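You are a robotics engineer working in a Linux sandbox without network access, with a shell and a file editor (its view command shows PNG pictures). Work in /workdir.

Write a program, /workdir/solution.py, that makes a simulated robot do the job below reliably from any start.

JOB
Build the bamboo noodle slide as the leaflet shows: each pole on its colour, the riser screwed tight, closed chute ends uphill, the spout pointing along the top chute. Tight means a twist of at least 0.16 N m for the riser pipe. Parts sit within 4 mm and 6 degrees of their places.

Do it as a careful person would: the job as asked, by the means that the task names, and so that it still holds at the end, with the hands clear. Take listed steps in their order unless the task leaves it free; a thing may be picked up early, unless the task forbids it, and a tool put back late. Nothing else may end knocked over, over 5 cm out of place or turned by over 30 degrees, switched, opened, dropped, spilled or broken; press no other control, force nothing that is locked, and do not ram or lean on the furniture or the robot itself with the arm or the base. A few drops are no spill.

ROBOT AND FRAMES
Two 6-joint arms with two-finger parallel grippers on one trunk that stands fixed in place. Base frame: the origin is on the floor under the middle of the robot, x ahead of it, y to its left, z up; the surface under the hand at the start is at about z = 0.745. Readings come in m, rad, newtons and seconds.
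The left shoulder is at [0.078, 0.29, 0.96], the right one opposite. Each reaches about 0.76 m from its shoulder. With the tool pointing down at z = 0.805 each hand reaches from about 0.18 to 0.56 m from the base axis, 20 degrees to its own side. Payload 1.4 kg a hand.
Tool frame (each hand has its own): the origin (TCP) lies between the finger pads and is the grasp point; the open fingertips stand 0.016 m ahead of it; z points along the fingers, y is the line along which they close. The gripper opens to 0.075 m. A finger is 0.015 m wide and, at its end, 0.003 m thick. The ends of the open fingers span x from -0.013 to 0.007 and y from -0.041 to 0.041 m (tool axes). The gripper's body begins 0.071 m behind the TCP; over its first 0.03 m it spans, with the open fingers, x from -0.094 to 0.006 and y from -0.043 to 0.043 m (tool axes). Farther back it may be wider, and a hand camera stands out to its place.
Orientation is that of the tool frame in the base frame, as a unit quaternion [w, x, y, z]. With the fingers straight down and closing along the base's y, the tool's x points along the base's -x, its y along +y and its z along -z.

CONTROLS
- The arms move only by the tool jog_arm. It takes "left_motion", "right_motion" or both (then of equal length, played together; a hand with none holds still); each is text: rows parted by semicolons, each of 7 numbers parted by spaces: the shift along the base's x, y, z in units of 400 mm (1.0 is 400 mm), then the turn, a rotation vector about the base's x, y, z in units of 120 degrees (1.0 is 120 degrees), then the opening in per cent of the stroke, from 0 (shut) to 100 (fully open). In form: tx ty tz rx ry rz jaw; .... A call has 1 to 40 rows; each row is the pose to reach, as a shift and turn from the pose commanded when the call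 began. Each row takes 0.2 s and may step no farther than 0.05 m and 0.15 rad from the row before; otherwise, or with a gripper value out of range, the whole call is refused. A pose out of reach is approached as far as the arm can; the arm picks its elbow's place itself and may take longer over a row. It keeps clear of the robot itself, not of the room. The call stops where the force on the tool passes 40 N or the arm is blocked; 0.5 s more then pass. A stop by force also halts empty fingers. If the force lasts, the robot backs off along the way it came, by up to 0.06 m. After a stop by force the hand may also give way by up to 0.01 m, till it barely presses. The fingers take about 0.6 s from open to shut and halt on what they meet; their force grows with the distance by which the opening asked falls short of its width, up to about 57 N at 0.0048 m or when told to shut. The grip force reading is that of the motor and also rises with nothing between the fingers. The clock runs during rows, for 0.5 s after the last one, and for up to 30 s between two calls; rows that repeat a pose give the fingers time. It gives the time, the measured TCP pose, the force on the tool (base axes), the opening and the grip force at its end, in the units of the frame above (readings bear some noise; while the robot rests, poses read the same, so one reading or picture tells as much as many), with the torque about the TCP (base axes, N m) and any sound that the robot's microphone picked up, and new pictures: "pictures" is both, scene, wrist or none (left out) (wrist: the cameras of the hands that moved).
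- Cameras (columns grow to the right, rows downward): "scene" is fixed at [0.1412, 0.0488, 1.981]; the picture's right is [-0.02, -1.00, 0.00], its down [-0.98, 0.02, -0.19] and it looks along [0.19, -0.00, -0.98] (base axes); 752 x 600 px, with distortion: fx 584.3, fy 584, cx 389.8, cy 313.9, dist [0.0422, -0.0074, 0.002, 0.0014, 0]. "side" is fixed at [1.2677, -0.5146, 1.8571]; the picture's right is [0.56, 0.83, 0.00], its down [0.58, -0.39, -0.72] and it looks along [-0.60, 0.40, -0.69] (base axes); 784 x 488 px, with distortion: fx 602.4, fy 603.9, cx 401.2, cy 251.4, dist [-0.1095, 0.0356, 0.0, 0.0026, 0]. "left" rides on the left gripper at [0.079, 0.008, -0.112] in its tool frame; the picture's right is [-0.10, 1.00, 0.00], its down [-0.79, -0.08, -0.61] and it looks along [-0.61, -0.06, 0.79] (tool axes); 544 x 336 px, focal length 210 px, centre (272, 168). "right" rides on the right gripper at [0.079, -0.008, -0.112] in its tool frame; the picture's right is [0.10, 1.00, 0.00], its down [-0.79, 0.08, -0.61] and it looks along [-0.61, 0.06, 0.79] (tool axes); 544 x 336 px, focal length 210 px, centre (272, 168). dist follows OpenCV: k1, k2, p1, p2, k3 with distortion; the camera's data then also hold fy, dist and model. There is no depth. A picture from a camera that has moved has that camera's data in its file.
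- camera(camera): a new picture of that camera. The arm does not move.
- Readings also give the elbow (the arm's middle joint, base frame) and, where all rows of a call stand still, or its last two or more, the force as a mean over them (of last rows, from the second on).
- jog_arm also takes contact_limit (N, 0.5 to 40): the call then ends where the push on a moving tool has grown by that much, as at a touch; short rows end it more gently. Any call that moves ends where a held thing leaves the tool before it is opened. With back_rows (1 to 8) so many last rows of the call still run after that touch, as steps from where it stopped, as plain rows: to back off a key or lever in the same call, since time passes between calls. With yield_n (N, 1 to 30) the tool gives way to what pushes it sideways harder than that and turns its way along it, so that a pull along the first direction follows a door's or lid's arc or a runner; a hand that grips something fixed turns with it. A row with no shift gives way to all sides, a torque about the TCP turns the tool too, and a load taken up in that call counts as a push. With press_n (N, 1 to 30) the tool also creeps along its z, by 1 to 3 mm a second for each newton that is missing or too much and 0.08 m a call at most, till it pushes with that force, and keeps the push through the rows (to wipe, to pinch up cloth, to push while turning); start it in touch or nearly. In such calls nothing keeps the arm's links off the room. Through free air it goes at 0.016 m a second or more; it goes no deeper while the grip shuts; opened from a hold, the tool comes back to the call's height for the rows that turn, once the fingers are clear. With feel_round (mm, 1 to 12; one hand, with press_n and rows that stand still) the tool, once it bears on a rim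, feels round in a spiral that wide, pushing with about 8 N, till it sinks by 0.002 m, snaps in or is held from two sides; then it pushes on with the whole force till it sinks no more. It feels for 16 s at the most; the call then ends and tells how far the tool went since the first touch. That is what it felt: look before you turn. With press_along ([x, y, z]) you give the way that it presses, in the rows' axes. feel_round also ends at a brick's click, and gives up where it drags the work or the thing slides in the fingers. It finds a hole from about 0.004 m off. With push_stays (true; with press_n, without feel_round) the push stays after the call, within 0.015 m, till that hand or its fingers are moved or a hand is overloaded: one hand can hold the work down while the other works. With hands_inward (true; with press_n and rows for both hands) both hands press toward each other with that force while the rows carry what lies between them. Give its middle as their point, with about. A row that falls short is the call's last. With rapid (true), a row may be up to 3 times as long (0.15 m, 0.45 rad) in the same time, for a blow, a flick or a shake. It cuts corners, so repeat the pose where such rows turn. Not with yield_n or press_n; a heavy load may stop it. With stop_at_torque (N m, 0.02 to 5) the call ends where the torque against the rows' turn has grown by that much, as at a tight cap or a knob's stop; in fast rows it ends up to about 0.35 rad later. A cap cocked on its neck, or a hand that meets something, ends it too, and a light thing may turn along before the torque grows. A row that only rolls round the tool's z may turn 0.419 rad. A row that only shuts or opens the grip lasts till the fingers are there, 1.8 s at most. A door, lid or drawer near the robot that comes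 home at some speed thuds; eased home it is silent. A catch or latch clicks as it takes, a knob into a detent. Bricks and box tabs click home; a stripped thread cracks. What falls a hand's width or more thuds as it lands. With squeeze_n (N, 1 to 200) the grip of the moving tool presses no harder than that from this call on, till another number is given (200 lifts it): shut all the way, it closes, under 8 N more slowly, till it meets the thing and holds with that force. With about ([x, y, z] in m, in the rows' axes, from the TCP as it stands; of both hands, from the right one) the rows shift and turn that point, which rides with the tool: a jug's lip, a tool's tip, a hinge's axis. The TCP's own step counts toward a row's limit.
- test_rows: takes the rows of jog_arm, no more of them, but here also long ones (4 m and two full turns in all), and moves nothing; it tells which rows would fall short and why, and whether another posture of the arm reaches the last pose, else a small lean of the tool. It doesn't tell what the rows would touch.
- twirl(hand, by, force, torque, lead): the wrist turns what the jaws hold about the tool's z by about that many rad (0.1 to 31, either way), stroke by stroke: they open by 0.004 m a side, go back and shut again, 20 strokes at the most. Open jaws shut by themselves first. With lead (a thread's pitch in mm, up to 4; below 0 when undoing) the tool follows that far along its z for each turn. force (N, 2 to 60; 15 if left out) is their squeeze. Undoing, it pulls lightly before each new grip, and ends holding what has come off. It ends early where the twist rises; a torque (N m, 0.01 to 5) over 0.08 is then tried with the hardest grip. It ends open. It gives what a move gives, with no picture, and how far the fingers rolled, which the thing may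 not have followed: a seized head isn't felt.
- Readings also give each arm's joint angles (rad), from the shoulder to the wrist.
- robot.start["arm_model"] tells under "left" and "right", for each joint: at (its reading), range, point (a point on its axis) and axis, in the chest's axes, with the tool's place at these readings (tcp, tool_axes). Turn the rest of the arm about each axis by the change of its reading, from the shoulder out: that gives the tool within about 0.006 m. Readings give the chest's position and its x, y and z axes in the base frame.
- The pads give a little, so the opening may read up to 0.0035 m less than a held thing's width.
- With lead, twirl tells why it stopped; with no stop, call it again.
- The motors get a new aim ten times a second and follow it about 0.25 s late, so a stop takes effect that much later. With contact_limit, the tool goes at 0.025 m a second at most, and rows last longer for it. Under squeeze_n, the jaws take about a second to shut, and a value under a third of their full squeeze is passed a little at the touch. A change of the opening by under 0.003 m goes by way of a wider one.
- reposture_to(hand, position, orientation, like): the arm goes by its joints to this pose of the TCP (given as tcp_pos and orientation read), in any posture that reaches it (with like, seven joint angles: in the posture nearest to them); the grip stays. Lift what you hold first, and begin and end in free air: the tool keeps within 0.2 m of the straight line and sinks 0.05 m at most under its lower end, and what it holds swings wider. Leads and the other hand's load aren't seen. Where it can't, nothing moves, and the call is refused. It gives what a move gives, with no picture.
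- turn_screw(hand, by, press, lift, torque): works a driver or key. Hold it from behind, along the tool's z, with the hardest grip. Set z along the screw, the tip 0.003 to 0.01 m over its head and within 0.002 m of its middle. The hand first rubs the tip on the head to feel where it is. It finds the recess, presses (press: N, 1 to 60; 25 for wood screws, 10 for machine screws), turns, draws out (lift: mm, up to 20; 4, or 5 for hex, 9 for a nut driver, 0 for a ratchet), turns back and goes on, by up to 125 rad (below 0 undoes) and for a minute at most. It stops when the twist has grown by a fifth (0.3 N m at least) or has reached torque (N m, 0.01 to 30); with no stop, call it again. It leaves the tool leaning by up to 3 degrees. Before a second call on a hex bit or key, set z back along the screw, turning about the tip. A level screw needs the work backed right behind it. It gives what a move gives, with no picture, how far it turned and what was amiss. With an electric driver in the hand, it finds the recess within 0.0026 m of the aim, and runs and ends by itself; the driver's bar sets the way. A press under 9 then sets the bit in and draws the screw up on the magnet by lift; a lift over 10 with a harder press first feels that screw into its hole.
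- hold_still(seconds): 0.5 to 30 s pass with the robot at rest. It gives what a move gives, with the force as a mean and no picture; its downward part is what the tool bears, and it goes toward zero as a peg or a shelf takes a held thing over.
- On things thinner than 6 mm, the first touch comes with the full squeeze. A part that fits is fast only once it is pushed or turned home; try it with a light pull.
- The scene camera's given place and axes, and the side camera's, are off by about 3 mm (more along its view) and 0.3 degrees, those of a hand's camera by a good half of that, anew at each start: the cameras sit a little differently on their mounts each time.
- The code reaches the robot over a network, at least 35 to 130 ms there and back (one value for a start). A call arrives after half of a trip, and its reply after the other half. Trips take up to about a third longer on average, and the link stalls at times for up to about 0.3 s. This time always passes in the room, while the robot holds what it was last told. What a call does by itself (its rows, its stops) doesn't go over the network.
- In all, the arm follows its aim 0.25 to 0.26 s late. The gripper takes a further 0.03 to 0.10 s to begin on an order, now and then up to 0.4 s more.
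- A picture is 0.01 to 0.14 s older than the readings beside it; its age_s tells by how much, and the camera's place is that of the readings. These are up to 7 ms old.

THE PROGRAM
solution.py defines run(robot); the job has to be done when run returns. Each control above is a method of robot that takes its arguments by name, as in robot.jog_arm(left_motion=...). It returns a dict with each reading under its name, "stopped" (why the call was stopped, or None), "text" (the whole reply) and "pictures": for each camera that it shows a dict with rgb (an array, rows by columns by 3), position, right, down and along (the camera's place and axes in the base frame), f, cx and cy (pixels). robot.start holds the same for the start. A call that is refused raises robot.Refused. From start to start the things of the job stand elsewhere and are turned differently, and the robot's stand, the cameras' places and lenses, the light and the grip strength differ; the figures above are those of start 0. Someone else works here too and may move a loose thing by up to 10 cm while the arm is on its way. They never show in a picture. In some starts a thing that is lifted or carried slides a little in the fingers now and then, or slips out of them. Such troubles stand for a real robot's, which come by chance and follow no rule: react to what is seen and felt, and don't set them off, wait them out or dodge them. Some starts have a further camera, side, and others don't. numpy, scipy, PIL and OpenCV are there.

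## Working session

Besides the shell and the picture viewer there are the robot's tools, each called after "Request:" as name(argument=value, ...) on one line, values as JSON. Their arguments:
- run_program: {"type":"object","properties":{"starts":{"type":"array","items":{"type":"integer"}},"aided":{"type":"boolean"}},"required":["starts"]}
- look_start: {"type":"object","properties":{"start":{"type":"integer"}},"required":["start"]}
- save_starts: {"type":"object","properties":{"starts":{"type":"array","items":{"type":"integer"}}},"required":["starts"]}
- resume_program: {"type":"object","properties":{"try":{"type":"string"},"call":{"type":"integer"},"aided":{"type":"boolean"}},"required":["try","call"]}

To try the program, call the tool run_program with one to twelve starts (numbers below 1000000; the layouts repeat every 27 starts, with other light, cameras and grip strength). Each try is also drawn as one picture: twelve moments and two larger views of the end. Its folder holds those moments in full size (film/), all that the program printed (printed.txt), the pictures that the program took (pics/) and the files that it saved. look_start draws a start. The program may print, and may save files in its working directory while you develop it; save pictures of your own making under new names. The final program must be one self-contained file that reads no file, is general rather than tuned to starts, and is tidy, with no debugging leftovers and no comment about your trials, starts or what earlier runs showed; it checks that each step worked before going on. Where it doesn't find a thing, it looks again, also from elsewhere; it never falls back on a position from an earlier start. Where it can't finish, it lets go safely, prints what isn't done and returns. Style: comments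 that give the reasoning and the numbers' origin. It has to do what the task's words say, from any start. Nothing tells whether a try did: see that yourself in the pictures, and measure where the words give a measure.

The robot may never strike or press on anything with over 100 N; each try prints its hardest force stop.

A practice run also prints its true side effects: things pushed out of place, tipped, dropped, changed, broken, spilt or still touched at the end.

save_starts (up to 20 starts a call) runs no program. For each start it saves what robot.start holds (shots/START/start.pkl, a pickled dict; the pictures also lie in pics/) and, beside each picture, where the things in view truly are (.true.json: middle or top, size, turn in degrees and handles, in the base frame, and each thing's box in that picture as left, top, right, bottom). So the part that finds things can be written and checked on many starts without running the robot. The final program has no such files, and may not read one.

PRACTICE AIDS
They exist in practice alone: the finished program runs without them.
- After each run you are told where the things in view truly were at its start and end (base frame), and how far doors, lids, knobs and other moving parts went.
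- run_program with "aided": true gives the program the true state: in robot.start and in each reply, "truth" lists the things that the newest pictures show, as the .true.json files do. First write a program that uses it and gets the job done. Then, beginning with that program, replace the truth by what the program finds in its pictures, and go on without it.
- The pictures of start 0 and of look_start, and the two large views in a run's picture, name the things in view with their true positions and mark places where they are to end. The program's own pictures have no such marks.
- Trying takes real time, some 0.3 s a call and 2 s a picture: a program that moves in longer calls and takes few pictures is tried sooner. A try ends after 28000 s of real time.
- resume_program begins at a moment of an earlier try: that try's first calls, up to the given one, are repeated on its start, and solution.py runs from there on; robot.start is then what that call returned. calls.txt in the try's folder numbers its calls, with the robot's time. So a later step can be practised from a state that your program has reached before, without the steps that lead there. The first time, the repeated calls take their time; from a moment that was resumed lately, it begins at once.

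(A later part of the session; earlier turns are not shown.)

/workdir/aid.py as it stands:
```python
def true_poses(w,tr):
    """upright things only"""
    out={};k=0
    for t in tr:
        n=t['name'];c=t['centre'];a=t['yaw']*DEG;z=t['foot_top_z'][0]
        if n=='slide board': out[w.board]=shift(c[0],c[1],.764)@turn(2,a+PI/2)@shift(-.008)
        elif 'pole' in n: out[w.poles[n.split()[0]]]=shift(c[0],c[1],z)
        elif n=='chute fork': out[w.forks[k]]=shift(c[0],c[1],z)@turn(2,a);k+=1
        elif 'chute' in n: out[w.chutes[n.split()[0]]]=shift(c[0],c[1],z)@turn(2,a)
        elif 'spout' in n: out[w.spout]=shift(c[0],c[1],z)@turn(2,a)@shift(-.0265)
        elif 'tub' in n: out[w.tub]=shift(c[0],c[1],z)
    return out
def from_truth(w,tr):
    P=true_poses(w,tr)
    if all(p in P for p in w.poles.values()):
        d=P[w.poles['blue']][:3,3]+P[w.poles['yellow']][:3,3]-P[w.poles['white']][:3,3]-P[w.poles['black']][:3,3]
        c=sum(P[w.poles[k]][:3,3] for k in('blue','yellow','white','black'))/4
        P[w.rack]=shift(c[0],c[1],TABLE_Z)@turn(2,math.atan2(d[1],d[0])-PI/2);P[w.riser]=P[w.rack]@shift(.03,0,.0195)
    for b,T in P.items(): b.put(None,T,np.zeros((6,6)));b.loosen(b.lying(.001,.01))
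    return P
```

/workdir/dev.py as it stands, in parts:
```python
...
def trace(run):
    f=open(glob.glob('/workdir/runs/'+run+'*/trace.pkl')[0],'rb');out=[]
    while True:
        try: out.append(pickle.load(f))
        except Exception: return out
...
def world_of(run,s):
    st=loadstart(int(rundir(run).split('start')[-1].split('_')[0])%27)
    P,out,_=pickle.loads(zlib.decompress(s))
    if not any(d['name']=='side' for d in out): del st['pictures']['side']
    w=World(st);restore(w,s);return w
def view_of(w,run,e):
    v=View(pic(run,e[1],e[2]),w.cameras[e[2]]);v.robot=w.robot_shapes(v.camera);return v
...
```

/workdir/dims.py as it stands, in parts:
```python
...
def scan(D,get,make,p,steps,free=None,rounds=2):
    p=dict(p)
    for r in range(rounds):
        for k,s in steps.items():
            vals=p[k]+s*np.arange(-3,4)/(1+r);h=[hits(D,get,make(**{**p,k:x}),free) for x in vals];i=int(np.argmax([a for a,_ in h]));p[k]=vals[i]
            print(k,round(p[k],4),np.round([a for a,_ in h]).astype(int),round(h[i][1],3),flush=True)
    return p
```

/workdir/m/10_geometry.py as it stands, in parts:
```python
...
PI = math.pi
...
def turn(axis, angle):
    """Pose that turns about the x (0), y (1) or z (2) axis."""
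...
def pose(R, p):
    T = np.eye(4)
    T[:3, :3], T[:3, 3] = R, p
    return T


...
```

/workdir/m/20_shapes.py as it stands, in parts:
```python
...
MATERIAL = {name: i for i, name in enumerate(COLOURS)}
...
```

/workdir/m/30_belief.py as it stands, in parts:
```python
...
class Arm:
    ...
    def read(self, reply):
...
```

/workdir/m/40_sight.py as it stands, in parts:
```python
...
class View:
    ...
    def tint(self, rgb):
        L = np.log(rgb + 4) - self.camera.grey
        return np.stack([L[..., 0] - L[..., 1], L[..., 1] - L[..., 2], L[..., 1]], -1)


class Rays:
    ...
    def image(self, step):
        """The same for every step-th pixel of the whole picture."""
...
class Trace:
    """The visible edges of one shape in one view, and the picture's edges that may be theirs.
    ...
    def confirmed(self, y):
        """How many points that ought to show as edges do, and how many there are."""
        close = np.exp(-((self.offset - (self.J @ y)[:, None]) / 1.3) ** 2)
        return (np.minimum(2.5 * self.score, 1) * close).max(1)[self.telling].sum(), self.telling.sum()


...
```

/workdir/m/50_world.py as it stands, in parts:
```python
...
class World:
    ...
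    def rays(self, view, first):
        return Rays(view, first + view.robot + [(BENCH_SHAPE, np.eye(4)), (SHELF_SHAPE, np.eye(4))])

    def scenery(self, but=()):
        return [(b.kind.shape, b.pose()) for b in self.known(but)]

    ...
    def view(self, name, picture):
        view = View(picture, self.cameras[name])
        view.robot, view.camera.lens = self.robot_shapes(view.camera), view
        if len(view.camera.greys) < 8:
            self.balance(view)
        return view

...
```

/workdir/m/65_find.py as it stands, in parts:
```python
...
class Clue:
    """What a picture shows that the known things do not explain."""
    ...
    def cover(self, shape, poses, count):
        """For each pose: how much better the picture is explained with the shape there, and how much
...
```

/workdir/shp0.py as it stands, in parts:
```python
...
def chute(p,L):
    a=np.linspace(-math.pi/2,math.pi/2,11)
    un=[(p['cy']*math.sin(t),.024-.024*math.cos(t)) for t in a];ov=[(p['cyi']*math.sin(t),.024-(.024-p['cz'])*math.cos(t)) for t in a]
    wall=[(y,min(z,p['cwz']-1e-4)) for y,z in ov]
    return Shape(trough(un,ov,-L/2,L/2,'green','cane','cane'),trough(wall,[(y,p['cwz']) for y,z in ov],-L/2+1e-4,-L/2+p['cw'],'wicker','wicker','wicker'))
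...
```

View /workdir/runs/016_start0/film.png

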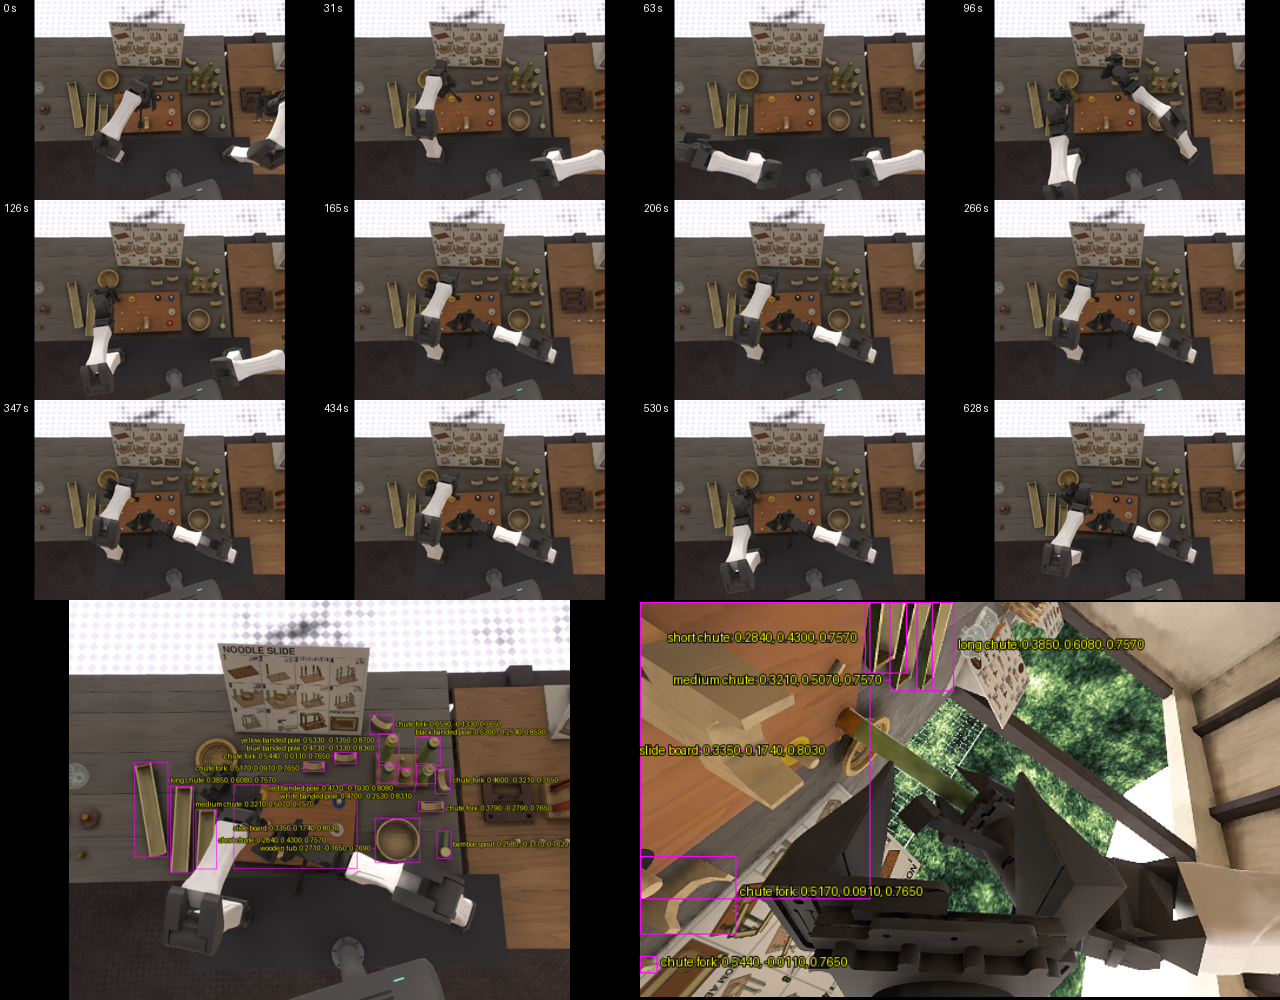

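```bash
cd /workdir; grep -v "^   \[" runs/015_start0/log.txt | cut -c1-200 | head -90; cat runs/016_start0/printed.txt | tail -5
```

```text
[29 63s] missing []
[29 63s] MARK surveyed
[31 63s] inspect []
[31 63s] MARK cycle
[31 63s] PLAN riser left direct 0.21 [-0.0034  0.      0.2478] [ 0.9659  0.     -0.2588] 0.031
[33 70s] pregrasp riser [132.3413 153.    ] [-0.0005  0.0004  0.0003 -0.0019  0.0006 -0.0001]
[37 76s] at [ 0.0001  0.0001 -0.0007  0.0003  0.0016  0.0001] [-2.9  2.2 -0.2]
[38 77s] shut 0.0304 0.031 [-3.69  4.2  -0.5 ]
[40 80s] load riser [ 0.0004  0.     -0.0001  0.0005 -0.0275 -0.0017] [102.6841 124.    ] 0.0304
[40 80s] then direct -0.00
[44 87s] load riser [-0.0004  0.0001  0.0007  0.001  -0.0259 -0.0034] [129.8709 191.    ] 0.0304
[45 89s] watch 14 [0.0009] 0.0015
[49 98s] load riser [-0.0009  0.0001  0.0013  0.0016 -0.0229 -0.0057] [207.3455 270.    ] 0.0304
[53 101s]  step [-0.2526 -0.3617 16.1625]
[54 102s]  step [ 1.5009 -0.1119 14.8874]
[55 103s]  step [-1.5529 -0.2585 12.9033]
[56 104s]  step [ 0.1528 -0.0288 13.8307]
[56 104s] hover [-0.0358 -0.0383] [0.684  0.791  0.6206]
[57 106s]  first [ 2.8549 -0.4331  6.1347] [-2.2 -1.   1.9]
[62 112s] RESULT riser site [ 0.3703 -0.359   6.9563] [-0.202  -0.141  -0.0002] [184.4127 240.    ] True
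[62 112s] sweep left 0.1737 59.9999 [ 80. -70.]
[68 131s] air lag [ -3.1   0.6 -11. ] [ 0.037  0.018 -0.003] F [-1.8 -1.7  0. ] M [-0.02 -0.02  0.06]
[74 148s] air lag [0.1 2.  1.1] [-0.003 -0.002 -0.008] F [-0.8 -1.9 -0.4] M [-0.06  0.01  0.  ]
[77 157s] watch 14 [0.0006] 0.0006
[79 168s] stroke 0 0.0315 11.6 lag [0.3 0.7 1.1] [-0.    -0.    -0.005] F [0.1 0.1 0.3] M [-0.04 -0.01  0.03]
[81 176s]    end lag [-0.2  0.4 -1.6] [-0.001  0.004 -0.014] F [-2.1 -2.8 -0.6] M [-0.08  0.08  0.06]
[86 185s]    riser [ 0.1274 -0.7011  6.2452] [-0.0906  0.0515] board [0.3305 0.1521] 0.0242
[87 188s] stroke 1 0.0315 11.6 lag [0.1 0.4 0.8] [ 0.003  0.002 -0.007] F [-1.6  1.2 -0. ] M [ 0.04 -0.08  0.02]
[89 197s]    end lag [-0.6  1.4 -2.8] [ 0.001  0.005 -0.013] F [-1.4 -0.2 -0.8] M [-0.11  0.06  0.04]
[94 206s]    riser [ 0.0186 -0.8459  5.5972] [-0.1135 -0.0891] board [0.3305 0.1519] 0.0244
[95 208s] stroke 2 0.0317 6.3 lag [0.1 0.2 0.9] [ 0.003  0.001 -0.006] F [-1.6  1.3 -0.3] M [0.01 0.08 0.01]
[97 217s]    end lag [-0.8  1.3 -2. ] [ 0.004  0.006 -0.01 ] F [-2.5 -2.8  1.3] M [-0.07 -0.02  0.05]
[102 226s]    riser [-0.0425 -1.0721  4.8641] [-0.2038 -0.2847] board [0.3306 0.1517] 0.0243
[103 229s] stroke 3 0.0315 11.5 lag [0.1 0.  0.7] [ 0.003 -0.002 -0.007] F [-1.6  1.3 -0.2] M [ 0.07 -0.04  0.  ]
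[105 237s]    end lag [-0.7  1.3 -2.4] [ 0.002  0.005 -0.015] F [-1.8 -1.6  0.4] M [-0.1  -0.04  0.04]
[110 246s]    riser [-0.1389 -1.21    4.2121] [-0.2272 -0.2935] board [0.3306 0.1516] 0.0245
[111 249s] stroke 4 0.0315 11.5 lag [0.3 0.4 1. ] [ 0.003  0.002 -0.005] F [-0.1  0.3 -0.3] M [0.04 0.03 0.05]
[113 258s]    end lag [-0.8  1.2 -2.1] [ 0.003  0.006 -0.01 ] F [-1.7 -1.9  1.3] M [-0.09 -0.05  0.03]
[118 267s]    riser [-0.1506 -1.3376  3.4141] [-0.2149 -0.2797] board [0.3306 0.1515] 0.0247
[119 269s] stroke 5 0.0315 10.0 lag [0.2 0.  1.2] [ 0.004  0.    -0.006] F [-0.3  0.3  0. ] M [-0.04  0.03  0.05]
[121 277s]    end lag [-0.6  1.1 -2.2] [ 0.004  0.001 -0.011] F [-2.2 -0.9  0. ] M [-0.1  -0.05  0.04]
[126 286s]    riser [-0.1215 -1.3692  2.4603] [-0.2018 -0.2832] board [0.3306 0.1515] 0.0249
[127 290s] stroke 6 0.0315 11.8 lag [ 0.  -0.2  0.6] [ 0.004  0.004 -0.008] F [-1.4  0.9 -0.1] M [ 0.01 -0.02  0.05]
[129 298s]    end lag [-0.6  2.  -2.8] [ 0.007  0.006 -0.012] F [-2.  -2.9 -0.6] M [-0.14  0.05  0.07]
[134 307s]    riser [-0.2136 -1.4331  1.5682] [-0.19   -0.2598] board [0.3306 0.1515] 0.0249
[135 310s] stroke 7 0.0315 11.9 lag [-0.  -0.2  1.3] [ 0.001 -0.003 -0.005] F [-1.7  1.1 -0.1] M [ 0.04 -0.07  0.03]
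[137 318s]    end lag [-1.   2.1 -2. ] [ 0.012  0.004 -0.012] F [-1.5 -2.8  0.2] M [-0.04 -0.09  0.16]
[142 328s]    riser [-0.237  -1.52    1.3056] [-0.2377 -0.2211] board [0.3305 0.1515] 0.0250
[143 330s] stroke 8 0.0317 6.8 lag [-0.  -0.7  0.2] [ 0.002  0.001 -0.006] F [-0.3  0.2 -0.1] M [-0.02  0.    0.03]
[145 338s]    end lag [-0.7  2.4 -1.7] [ 0.012  0.006 -0.013] F [-1.1 -2.2  0. ] M [-0.13  0.11  0.13]
[150 348s]    riser [-0.3234 -1.5377  0.9154] [-0.2057 -0.188 ] board [0.3305 0.1514] 0.0247
[152 352s] stroke 9 0.0315 11.9 lag [ 0.3  0.6 -0.4] [ 0.002 -0.001 -0.005] F [-1.   1.1 -0.1] M [-0.04  0.01  0.01]
[154 360s]    end lag [-0.7  1.5 -2.8] [ 0.014  0.006 -0.017] F [3.1 0.4 0.2] M [-0.07  0.09  0.16]
[159 369s]    riser [-0.3101 -1.5453  0.7653] [-0.2074 -0.2066] board [0.3305 0.1514] 0.0247
[161 373s] stroke 10 0.0315 11.0 lag [-0.2  0.4  1.4] [-0.002 -0.005 -0.003] F [-0.4  0.5  0.1] M [-0.06 -0.01  0.04]
[163 381s]    end lag [-1.4  3.3 -1.4] [ 0.014  0.01  -0.012] F [-0.8 -2.6 -1. ] M [-0.15  0.05  0.14]
[168 390s]    riser [-0.3025 -1.6015  0.9322] [-0.1995 -0.2216] board [0.3305 0.1514] 0.0247
[169 393s] stroke 11 0.0315 12.1 lag [ 0.1 -0.1  0.5] [-0.005 -0.006 -0.003] F [-0.7  0.7 -0.2] M [ 0.06 -0.01  0.03]
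[171 401s]    end lag [-1.2  2.8 -1.8] [ 0.019  0.006 -0.01 ] F [-0.2 -1.4 -0.3] M [-0.09  0.05  0.11]
[176 410s]    riser [-0.2838 -1.5911  0.928 ] [-0.1602 -0.2141] board [0.3306 0.1514] 0.0246
[177 413s] stroke 12 0.0315 11.9 lag [ 0.  -0.5  1.2] [-0.001 -0.003 -0.004] F [-1.8  1.2 -0.2] M [ 0.01 -0.05 -0.09]
[179 421s]    end lag [-1.2  2.9 -2.3] [ 0.018  0.003 -0.014] F [-0.5 -3.1 -0.2] M [-0.11  0.13  0.1 ]
[184 430s]    riser [-0.3398 -1.6045  1.014 ] [-0.1785 -0.2043] board [0.3306 0.1514] 0.0245
[186 434s] stroke 13 0.0315 11.6 lag [0.3 1.  1.2] [ 0.001  0.    -0.007] F [-0.2  0.5  0.1] M [ 0.06 -0.06 -0.06]
[188 442s]    end lag [-1.4  3.1 -2.2] [ 0.007 -0.006 -0.014] F [-1.3 -2.5 -0.1] M [-0.07  0.04  0.07]
[193 452s]    riser [-0.2713 -1.5611  1.0767] [-0.1544 -0.1879] board [0.3305 0.1513] 0.0246
[199 472s] inspect []
[199 472s] MARK cycle
[199 472s] real 309 s, robot calls 292 s, 62 pics
```

```bash
cd /workdir; cat > t_flip.py <<'E'
exec(open('dev.py').read())
for run in ('014_start1','014_start3','014_start4','015_start0'):
    n0=[e[1] for e in trace(run) if e[0]=='mark'][0]
    for e in trace(run):
        if e[0]=='look' and e[1]<=n0:
            w=world_of(run,e[4]);v=view_of(w,run,e);o=[]
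            for s,c in w.chutes.items():
                if c.T is None: continue
                cl=[Clue(w,v,[c])];r=[]
                for T in (c.pose(),c.pose()@turn(2,PI)):
                    t=Trace(w.rays(v,[(c.kind.shape,T)]+cl[0].scenery),0,c.kind.shape,T)
                    if t.count<8: break
                    t.scan(2);h,n=t.confirmed(np.zeros(7));g=cl[0].cover(c.kind.shape,T[None],3000)
                    r.append('%d/%d %.3f'%(h,n,g[0][0]))
                if r: o.append(s[0]+' '+' vs '.join(r))
            if o: print(run[4:],e[1],e[2],' | '.join(o))
E
python3 t_flip.py
```

```text
start1 7 scene s 82/85 0.497 vs 62/71 0.496 | m 96/102 0.530 vs 97/114 0.535 | l 135/145 0.640 vs 115/152 0.630
start1 8 side s 91/96 0.556 vs 58/80 0.511 | m 89/113 0.549 vs 120/129 0.596 | l 142/157 0.616 vs 110/140 0.579
start1 10 left s 75/122 0.080 vs 44/96 0.062 | m 64/174 0.093 vs 73/192 0.097 | l 147/225 0.146 vs 124/209 0.141
start1 12 left s 81/106 0.128 vs 54/83 0.105 | m 85/190 0.331 vs 92/200 0.338 | l 97/117 0.470 vs 96/151 0.448
start1 14 left m 163/252 0.095 vs 170/269 0.107 | l 174/224 0.331 vs 167/219 0.295
start1 19 right s 62/99 0.127 vs 59/94 0.135 | m 94/141 0.198 vs 96/146 0.195 | l 77/106 0.152 vs 75/113 0.141
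start1 25 right m 61/77 0.031 vs 61/80 0.030 | l 91/118 0.049 vs 87/112 0.049
start1 27 right s 116/161 0.230 vs 115/165 0.216 | m 101/143 0.198 vs 102/139 0.209 | l 53/72 0.115 vs 49/76 0.101
start3 7 scene s 100/114 0.603 vs 81/112 0.590 | m 135/145 0.624 vs 115/143 0.615 | l 162/224 0.621 vs 143/223 0.616
start3 8 side s 67/87 0.521 vs 44/80 0.479 | m 112/118 0.578 vs 83/108 0.544 | l 129/135 0.597 vs 104/127 0.570
start3 10 left s 113/129 0.434 vs 94/113 0.424 | m 116/173 0.526 vs 106/187 0.502 | l 139/181 0.479 vs 134/207 0.459
start3 12 left s 29/32 0.001 vs 22/23 0.001 | m 166/198 0.448 vs 145/181 0.421 | l 212/270 0.486 vs 196/280 0.460
start3 14 left m 137/175 0.027 vs 103/152 0.023 | l 196/241 0.119 vs 173/224 0.113
start3 19 right s 89/127 0.071 vs 79/118 0.067 | m 161/204 0.105 vs 153/198 0.111 | l 124/159 0.042 vs 119/155 0.041
start3 25 right m 59/78 0.036 vs 52/73 0.031 | l 64/81 0.022 vs 65/80 0.025
start3 27 right s 11/25 0.028 vs 10/26 0.026 | m 18/29 0.096 vs 16/26 0.094 | l 18/27 0.035 vs 21/29 0.040
start4 7 scene s 73/91 0.559 vs 62/91 0.548 | m 94/117 0.585 vs 107/116 0.592 | l 124/131 0.611 vs 111/138 0.607
start4 8 side s 88/133 0.338 vs 73/128 0.315 | m 111/169 0.309 vs 115/168 0.334 | l 127/152 0.370 vs 122/153 0.365
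start4 12 left s 149/190 0.054 vs 96/150 0.046 | m 120/149 0.264 vs 129/162 0.278 | l 114/132 0.643 vs 117/180 0.592
start4 14 left s 8/10 0.000 | m 71/133 0.007 vs 98/161 0.007 | l 98/120 0.005 vs 63/94 0.005
start4 16 left s 75/88 0.002 vs 24/58 0.001 | m 128/176 0.010 vs 161/203 0.012 | l 61/79 0.012 vs 34/65 0.009
start4 19 right s 94/145 0.191 vs 84/135 0.181 | m 122/176 0.165 vs 128/179 0.163 | l 157/191 0.288 vs 147/198 0.270
start4 23 right m 45/64 0.026 vs 49/71 0.028 | l 91/111 0.071 vs 80/100 0.068
start4 27 right s 51/68 0.156 vs 48/75 0.148 | m 29/48 0.050 vs 31/43 0.071 | l 8/10 0.000 vs 7/15 -0.005
start0 7 scene s 75/88 0.573 vs 68/90 0.561 | m 93/122 0.598 vs 80/119 0.591 | l 119/132 0.604 vs 106/136 0.601
start0 8 side s 70/104 0.410 vs 51/96 0.359 | m 103/138 0.434 vs 85/126 0.401 | l 132/160 0.399 vs 122/157 0.374
start0 10 left s 109/127 0.180 vs 83/103 0.167 | m 149/213 0.188 vs 128/196 0.190 | l 197/220 0.368 vs 177/208 0.341
start0 12 left s 123/138 0.207 vs 93/113 0.189 | m 145/211 0.334 vs 127/196 0.328 | l 139/151 0.550 vs 129/166 0.527
start0 14 left s 195/265 0.573 vs 158/263 0.483 | m 164/214 0.448 vs 150/227 0.410 | l 147/172 0.222 vs 136/176 0.223
start0 16 left s 130/221 0.452 vs 112/204 0.416 | m 120/181 0.345 vs 119/180 0.325 | l 93/101 0.298 vs 92/115 0.276
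start0 20 right s 91/146 0.315 vs 84/147 0.304 | m 140/213 0.269 vs 132/209 0.261 | l 131/164 0.217 vs 130/168 0.210
start0 22 right s 48/79 0.192 vs 43/77 0.191 | m 39/69 0.136 vs 34/67 0.134
start0 26 right m 34/45 0.010 vs 32/43 0.010 | l 69/85 0.028 vs 65/81 0.031
start0 28 right s 122/204 0.277 vs 115/199 0.258 | m 136/197 0.198 vs 134/198 0.196 | l 145/180 0.214 vs 139/186 0.190
```

```bash
cd /workdir; cat ov.py crop.py; grep -n "chute" runs/014_start3/log.txt | cut -c1-170| head -40
```

```text
"""python3 ov.py run cols scale call... : overlays after the looks (call numbers, or a-b ranges; suffix :cam filter)"""
exec(open('dev.py').read())
run,cols,sc=sys.argv[1],int(sys.argv[2]),float(sys.argv[3]);L=[e for e in trace(run) if e[0]=='look'];ims=[]
for a in sys.argv[4:]:
    a,_,cam=a.partition(':');a,_,b=a.partition('-');b=b or a
    for e in L:
        if int(a)<=e[1]<=int(b) and (not cam or e[2] in cam.replace('w','left right')):
            w=world_of(run,e[4]);v=view_of(w,run,e);im=overlay(w,v,sc,'%d %s'%e[1:3])
            if e[2] in('left','right'): im=im[::-1,::-1].copy();cv2.putText(im,'%d %s'%e[1:3],(4,14),0,.5,(0,255,255),1)
            ims.append(im)
sheet(ims,cols)
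"""python3 crop.py run cols half scale spec...  spec = calls[p]@body,x,y,z (mm)"""
exec(open('dev.py').read())
run,cols,half,sc=sys.argv[1],int(sys.argv[2]),int(sys.argv[3]),float(sys.argv[4]);L=[e for e in trace(run) if e[0]=='look'];ims=[]
for a in sys.argv[5:]:
    a,at=a.split('@');name,*xyz=at.split(',');xyz=np.array(xyz,float)/1e3
    plain=a.endswith('p');a=a.rstrip('p');a,_,b=a.partition('-');b=b or a
    for e in L:
        if int(a)<=e[1]<=int(b):
            w=world_of(run,e[4]);v=view_of(w,run,e)
            B=[x.load for x in w.arms if x.load] if name=='load' else [x for x in w.things if x.name.startswith(name)]
            if not B: continue
            P=apply(inv(v.T)@B[0].pose(),xyz)
            if not v.shows(P): continue
            im=cv2.resize((255*(v.rgb[:,:,::-1]/255)**.7).astype(np.uint8),None,fx=sc,fy=sc,interpolation=cv2.INTER_CUBIC) if plain else overlay(w,v,sc)
            h=int(half*sc);im=cv2.copyMakeBorder(im,h,h,h,h,0);u=(v.pixels(P)*sc).astype(int);im=im[u[1]:u[1]+2*h,u[0]:u[0]+2*h]
            if e[2] in('left','right'): im=im[::-1,::-1].copy()
            cv2.putText(im,'%d %s %.2fmm/px'%(e[1],e[2][0],P[2]/v.f[0]*1e3),(4,14),0,.5,(0,255,255),1);ims.append(im)
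sheet(ims,cols)
231:[494 797s] PLAN medium chute left direct 0.18 [ 0.002 -0.     0.024] [-0.  0. -1.] 0.052
232:[496 801s] pregrasp medium chute [176.6043 193.    ] [0.0002 0.0003 0.0001 0.0002 0.0004 0.0003]
235:[504 810s] load medium chute [-0.0007 -0.     -0.0016  0.001  -0.003  -0.0046] [97.4011 99.    ] 0.0507
237:[509 821s] load medium chute [-0.0007 -0.0001 -0.0013  0.0143 -0.0011 -0.0029] [195.838 236.   ] 0.0507
239:[513 830s] load medium chute [-0.0008 -0.0002 -0.0013 -0.0011 -0.0018 -0.0034] [336.6524 405.    ] 0.0507
246:[524 839s] load medium chute [-0.0005 -0.0001 -0.0017  0.     -0.0068 -0.0026] [266.9697 352.    ] 0.0507
248:[529 844s] RESULT medium chute site [ 1.1368 -0.1386  0.2777] [-0.395   0.4915  0.1094] [413.7001 506.    ] True
251:[534 858s] PLAN short chute left direct 0.91 [-0.0118 -0.      0.0233] [-0.2588  0.     -0.9659] 0.052
252:[536 862s] pregrasp short chute [136.7266 154.    ] [ 0.0001  0.0004  0.0001  0.0004 -0.0002  0.0023]
255:[544 873s] load short chute [ 0.0009 -0.     -0.001   0.0088  0.0009 -0.0006] [125.3407 152.    ] 0.0507
257:[548 880s] load short chute [ 0.0006  0.     -0.0007  0.0078  0.0028 -0.0004] [190.3832 222.    ] 0.0507
259:[552 888s] load short chute [ 0.0004  0.     -0.0008  0.0059  0.0069  0.0004] [326.2914 392.    ] 0.0507
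264:[561 895s] load short chute [ 0.0002  0.     -0.0009  0.0061  0.0189  0.0012] [255.1251 329.    ] 0.0507
266:[566 900s] RESULT short chute site [ 2.2693 -0.7053  0.9434] [-0.1229 -0.2469 -0.0289] [305.3758 384.    ] True
269:[570 913s] PLAN long chute left direct 1.76 [0.0292 0.     0.0243] [ 0.5   -0.    -0.866] 0.052
270:[572 919s] pregrasp long chute [164.4953 171.    ] [-0.0003  0.0008  0.0002  0.0003 -0.0012  0.0008]
273:[580 927s] load long chute [ 0.0015 -0.0001 -0.0001  0.0024 -0.0048  0.0071] [78.9281 81.    ] 0.051
275:[584 934s] load long chute [ 0.0009 -0.0001  0.0005  0.0109 -0.0065  0.0134] [176.6555 203.    ] 0.051
277:[588 943s] load long chute [ 0.0007 -0.0001  0.0006  0.0128 -0.0033  0.0127] [223.2587 309.    ] 0.051
284:[599 952s] load long chute [ 0.0011 -0.0001  0.0006  0.0137 -0.0127  0.0133] [175.2153 233.    ] 0.051
286:[604 958s] RESULT long chute site [ 0.8455 -1.0723  0.8433] [ 0.1143  0.1454 -0.0784] [347.5008 392.    ] True
```

```bash
cd /workdir; python3 crop.py 014_start3 8 26 3 "496p@medium,-135,0,12" "496p@medium,135,0,12" "496@medium,-135,0,12" "496@medium,135,0,12" "536p@short,-95,0,12" "536p@short,95,0,12" "536@short,-95,0,12" "536@short,95,0,12" "572p@long,-150,0,12" "572p@long,150,0,12" "10-14p@long,-150,0,12" "10-14p@long,150,0,12" "10-14p@med,-135,0,12" "10-14p@med,135,0,12" "7-8p@med,-135,0,12" "7-8p@med,135,0,12" "7-8p@long,-150,0,12" "7-8p@long,150,0,12"
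```

```text
(no output)
```

View /workdir/v/m.png

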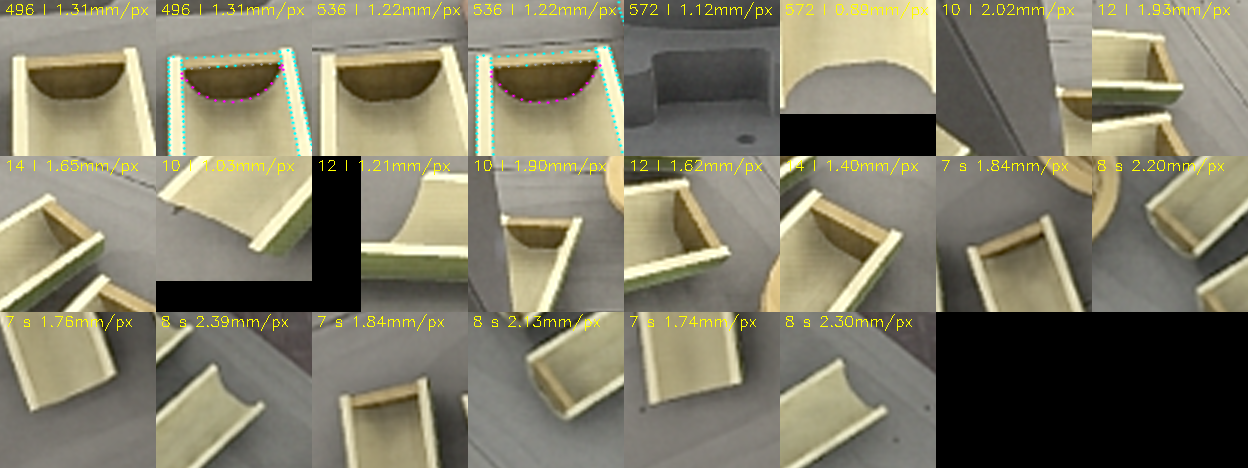

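```bash
cd /workdir; cat > t_flip.py <<'E'
exec(open('dev.py').read())
def ends(world, chute, view):
    others = world.scenery([chute])
    (_, a, own), (_, b, _) = (world.rays(view, [(chute.kind.shape, chute.pose() @ turn(2, yaw))] + others).image(1) for yaw in (0, PI))
    cane, wall = MATERIAL["cane"], MATERIAL["wicker"]
    red = view.tint(view.rgb)[..., 0]
    plain = red[(own == 0) & (a == cane) & (b == cane)]
    if len(plain)<50: return None
    return [(len(r),round(float((r-np.median(plain)).mean()),3) if len(r) else 0) for r in (red[(own==0)&(a==wall)&(b==cane)],red[(own==0)&(b==wall)&(a==cane)])]
for run in ('014_start1','014_start3','014_start4','015_start0'):
    n0=[e[1] for e in trace(run) if e[0]=='mark'][0]
    for e in trace(run):
        if e[0]=='look' and e[1]<=min(n0,16):
            w=world_of(run,e[4]);v=view_of(w,run,e);o=[]
            for s,c in w.chutes.items():
                if c.T is not None: o.append(s[0]+' %s'%ends(w,c,v))
            if o: print(run[4:],e[1],e[2],' | '.join(o))
E
python3 t_flip.py
```

```text
start1 7 scene s [(81, 0.114), (0, 0)] | m [(0, 0), (86, 0.092)] | l [(78, 0.126), (139, -0.017)]
start1 8 side s [(142, 0.101), (43, -0.008)] | m [(46, -0.012), (174, 0.099)] | l [(196, 0.1), (57, -0.012)]
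start1 10 left s [(185, 0.134), (0, 0)] | m [(0, 0), (103, 0.131)] | l [(69, 0.116), (0, 0)]
start1 12 left s [(175, 0.113), (0, 0)] | m [(0, 0), (35, 0.159)] | l [(0, 0), (250, -0.001)]
start1 14 left s None | m [(0, 0), (134, 0.108)] | l [(0, 0), (0, 0)]
start1 16 left s None | m None | l None
start3 7 scene s [(87, 0.128), (111, -0.01)] | m [(86, 0.147), (117, -0.008)] | l [(88, 0.117), (99, -0.005)]
start3 8 side s [(96, 0.092), (37, -0.007)] | m [(104, 0.084), (44, -0.01)] | l [(105, 0.082), (49, -0.007)]
start3 10 left s [(107, 0.168), (0, 0)] | m [(52, 0.149), (397, 0.003)] | l [(0, 0), (295, 0.008)]
start3 12 left s [(33, 0.131), (0, 0)] | m [(77, 0.145), (0, 0)] | l [(47, 0.132), (171, 0.0)]
start3 14 left s None | m [(131, 0.136), (0, 0)] | l [(74, 0.125), (0, 0)]
start3 16 left s None | m None | l None
start4 7 scene s [(59, 0.103), (75, 0.001)] | m [(82, -0.012), (58, 0.121)] | l [(62, 0.165), (95, -0.011)]
start4 8 side s [(42, 0.091), (17, -0.011)] | m [(16, -0.015), (35, 0.067)] | l [(15, 0.115), (15, -0.008)]
start4 10 left s None | m None | l None
start4 12 left s [(430, 0.147), (0, 0)] | m [(0, 0), (101, 0.172)] | l [(34, 0.16), (585, -0.001)]
start4 14 left s None | m [(0, 0), (261, 0.149)] | l [(180, 0.151), (0, 0)]
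start4 16 left s [(487, 0.118), (0, 0)] | m [(0, 0), (152, 0.143)] | l [(81, 0.138), (0, 0)]
start0 7 scene s [(59, 0.117), (71, -0.008)] | m [(60, 0.129), (75, -0.004)] | l [(58, 0.143), (91, -0.002)]
start0 8 side s [(67, 0.094), (19, -0.0)] | m [(63, 0.098), (19, -0.003)] | l [(47, 0.07), (20, -0.008)]
start0 10 left s [(137, 0.182), (0, 0)] | m [(75, 0.168), (0, 0)] | l [(48, 0.165), (0, 0)]
start0 12 left s [(200, 0.172), (0, 0)] | m [(84, 0.171), (0, 0)] | l [(33, 0.174), (226, -0.001)]
start0 14 left s [(211, 0.09), (230, 0.009)] | m [(74, 0.12), (117, -0.005)] | l [(32, 0.167), (56, -0.005)]
start0 16 left s [(106, 0.082), (0, 0)] | m [(0, 0), (0, 0)] | l [(0, 0), (100, 0.001)]
```

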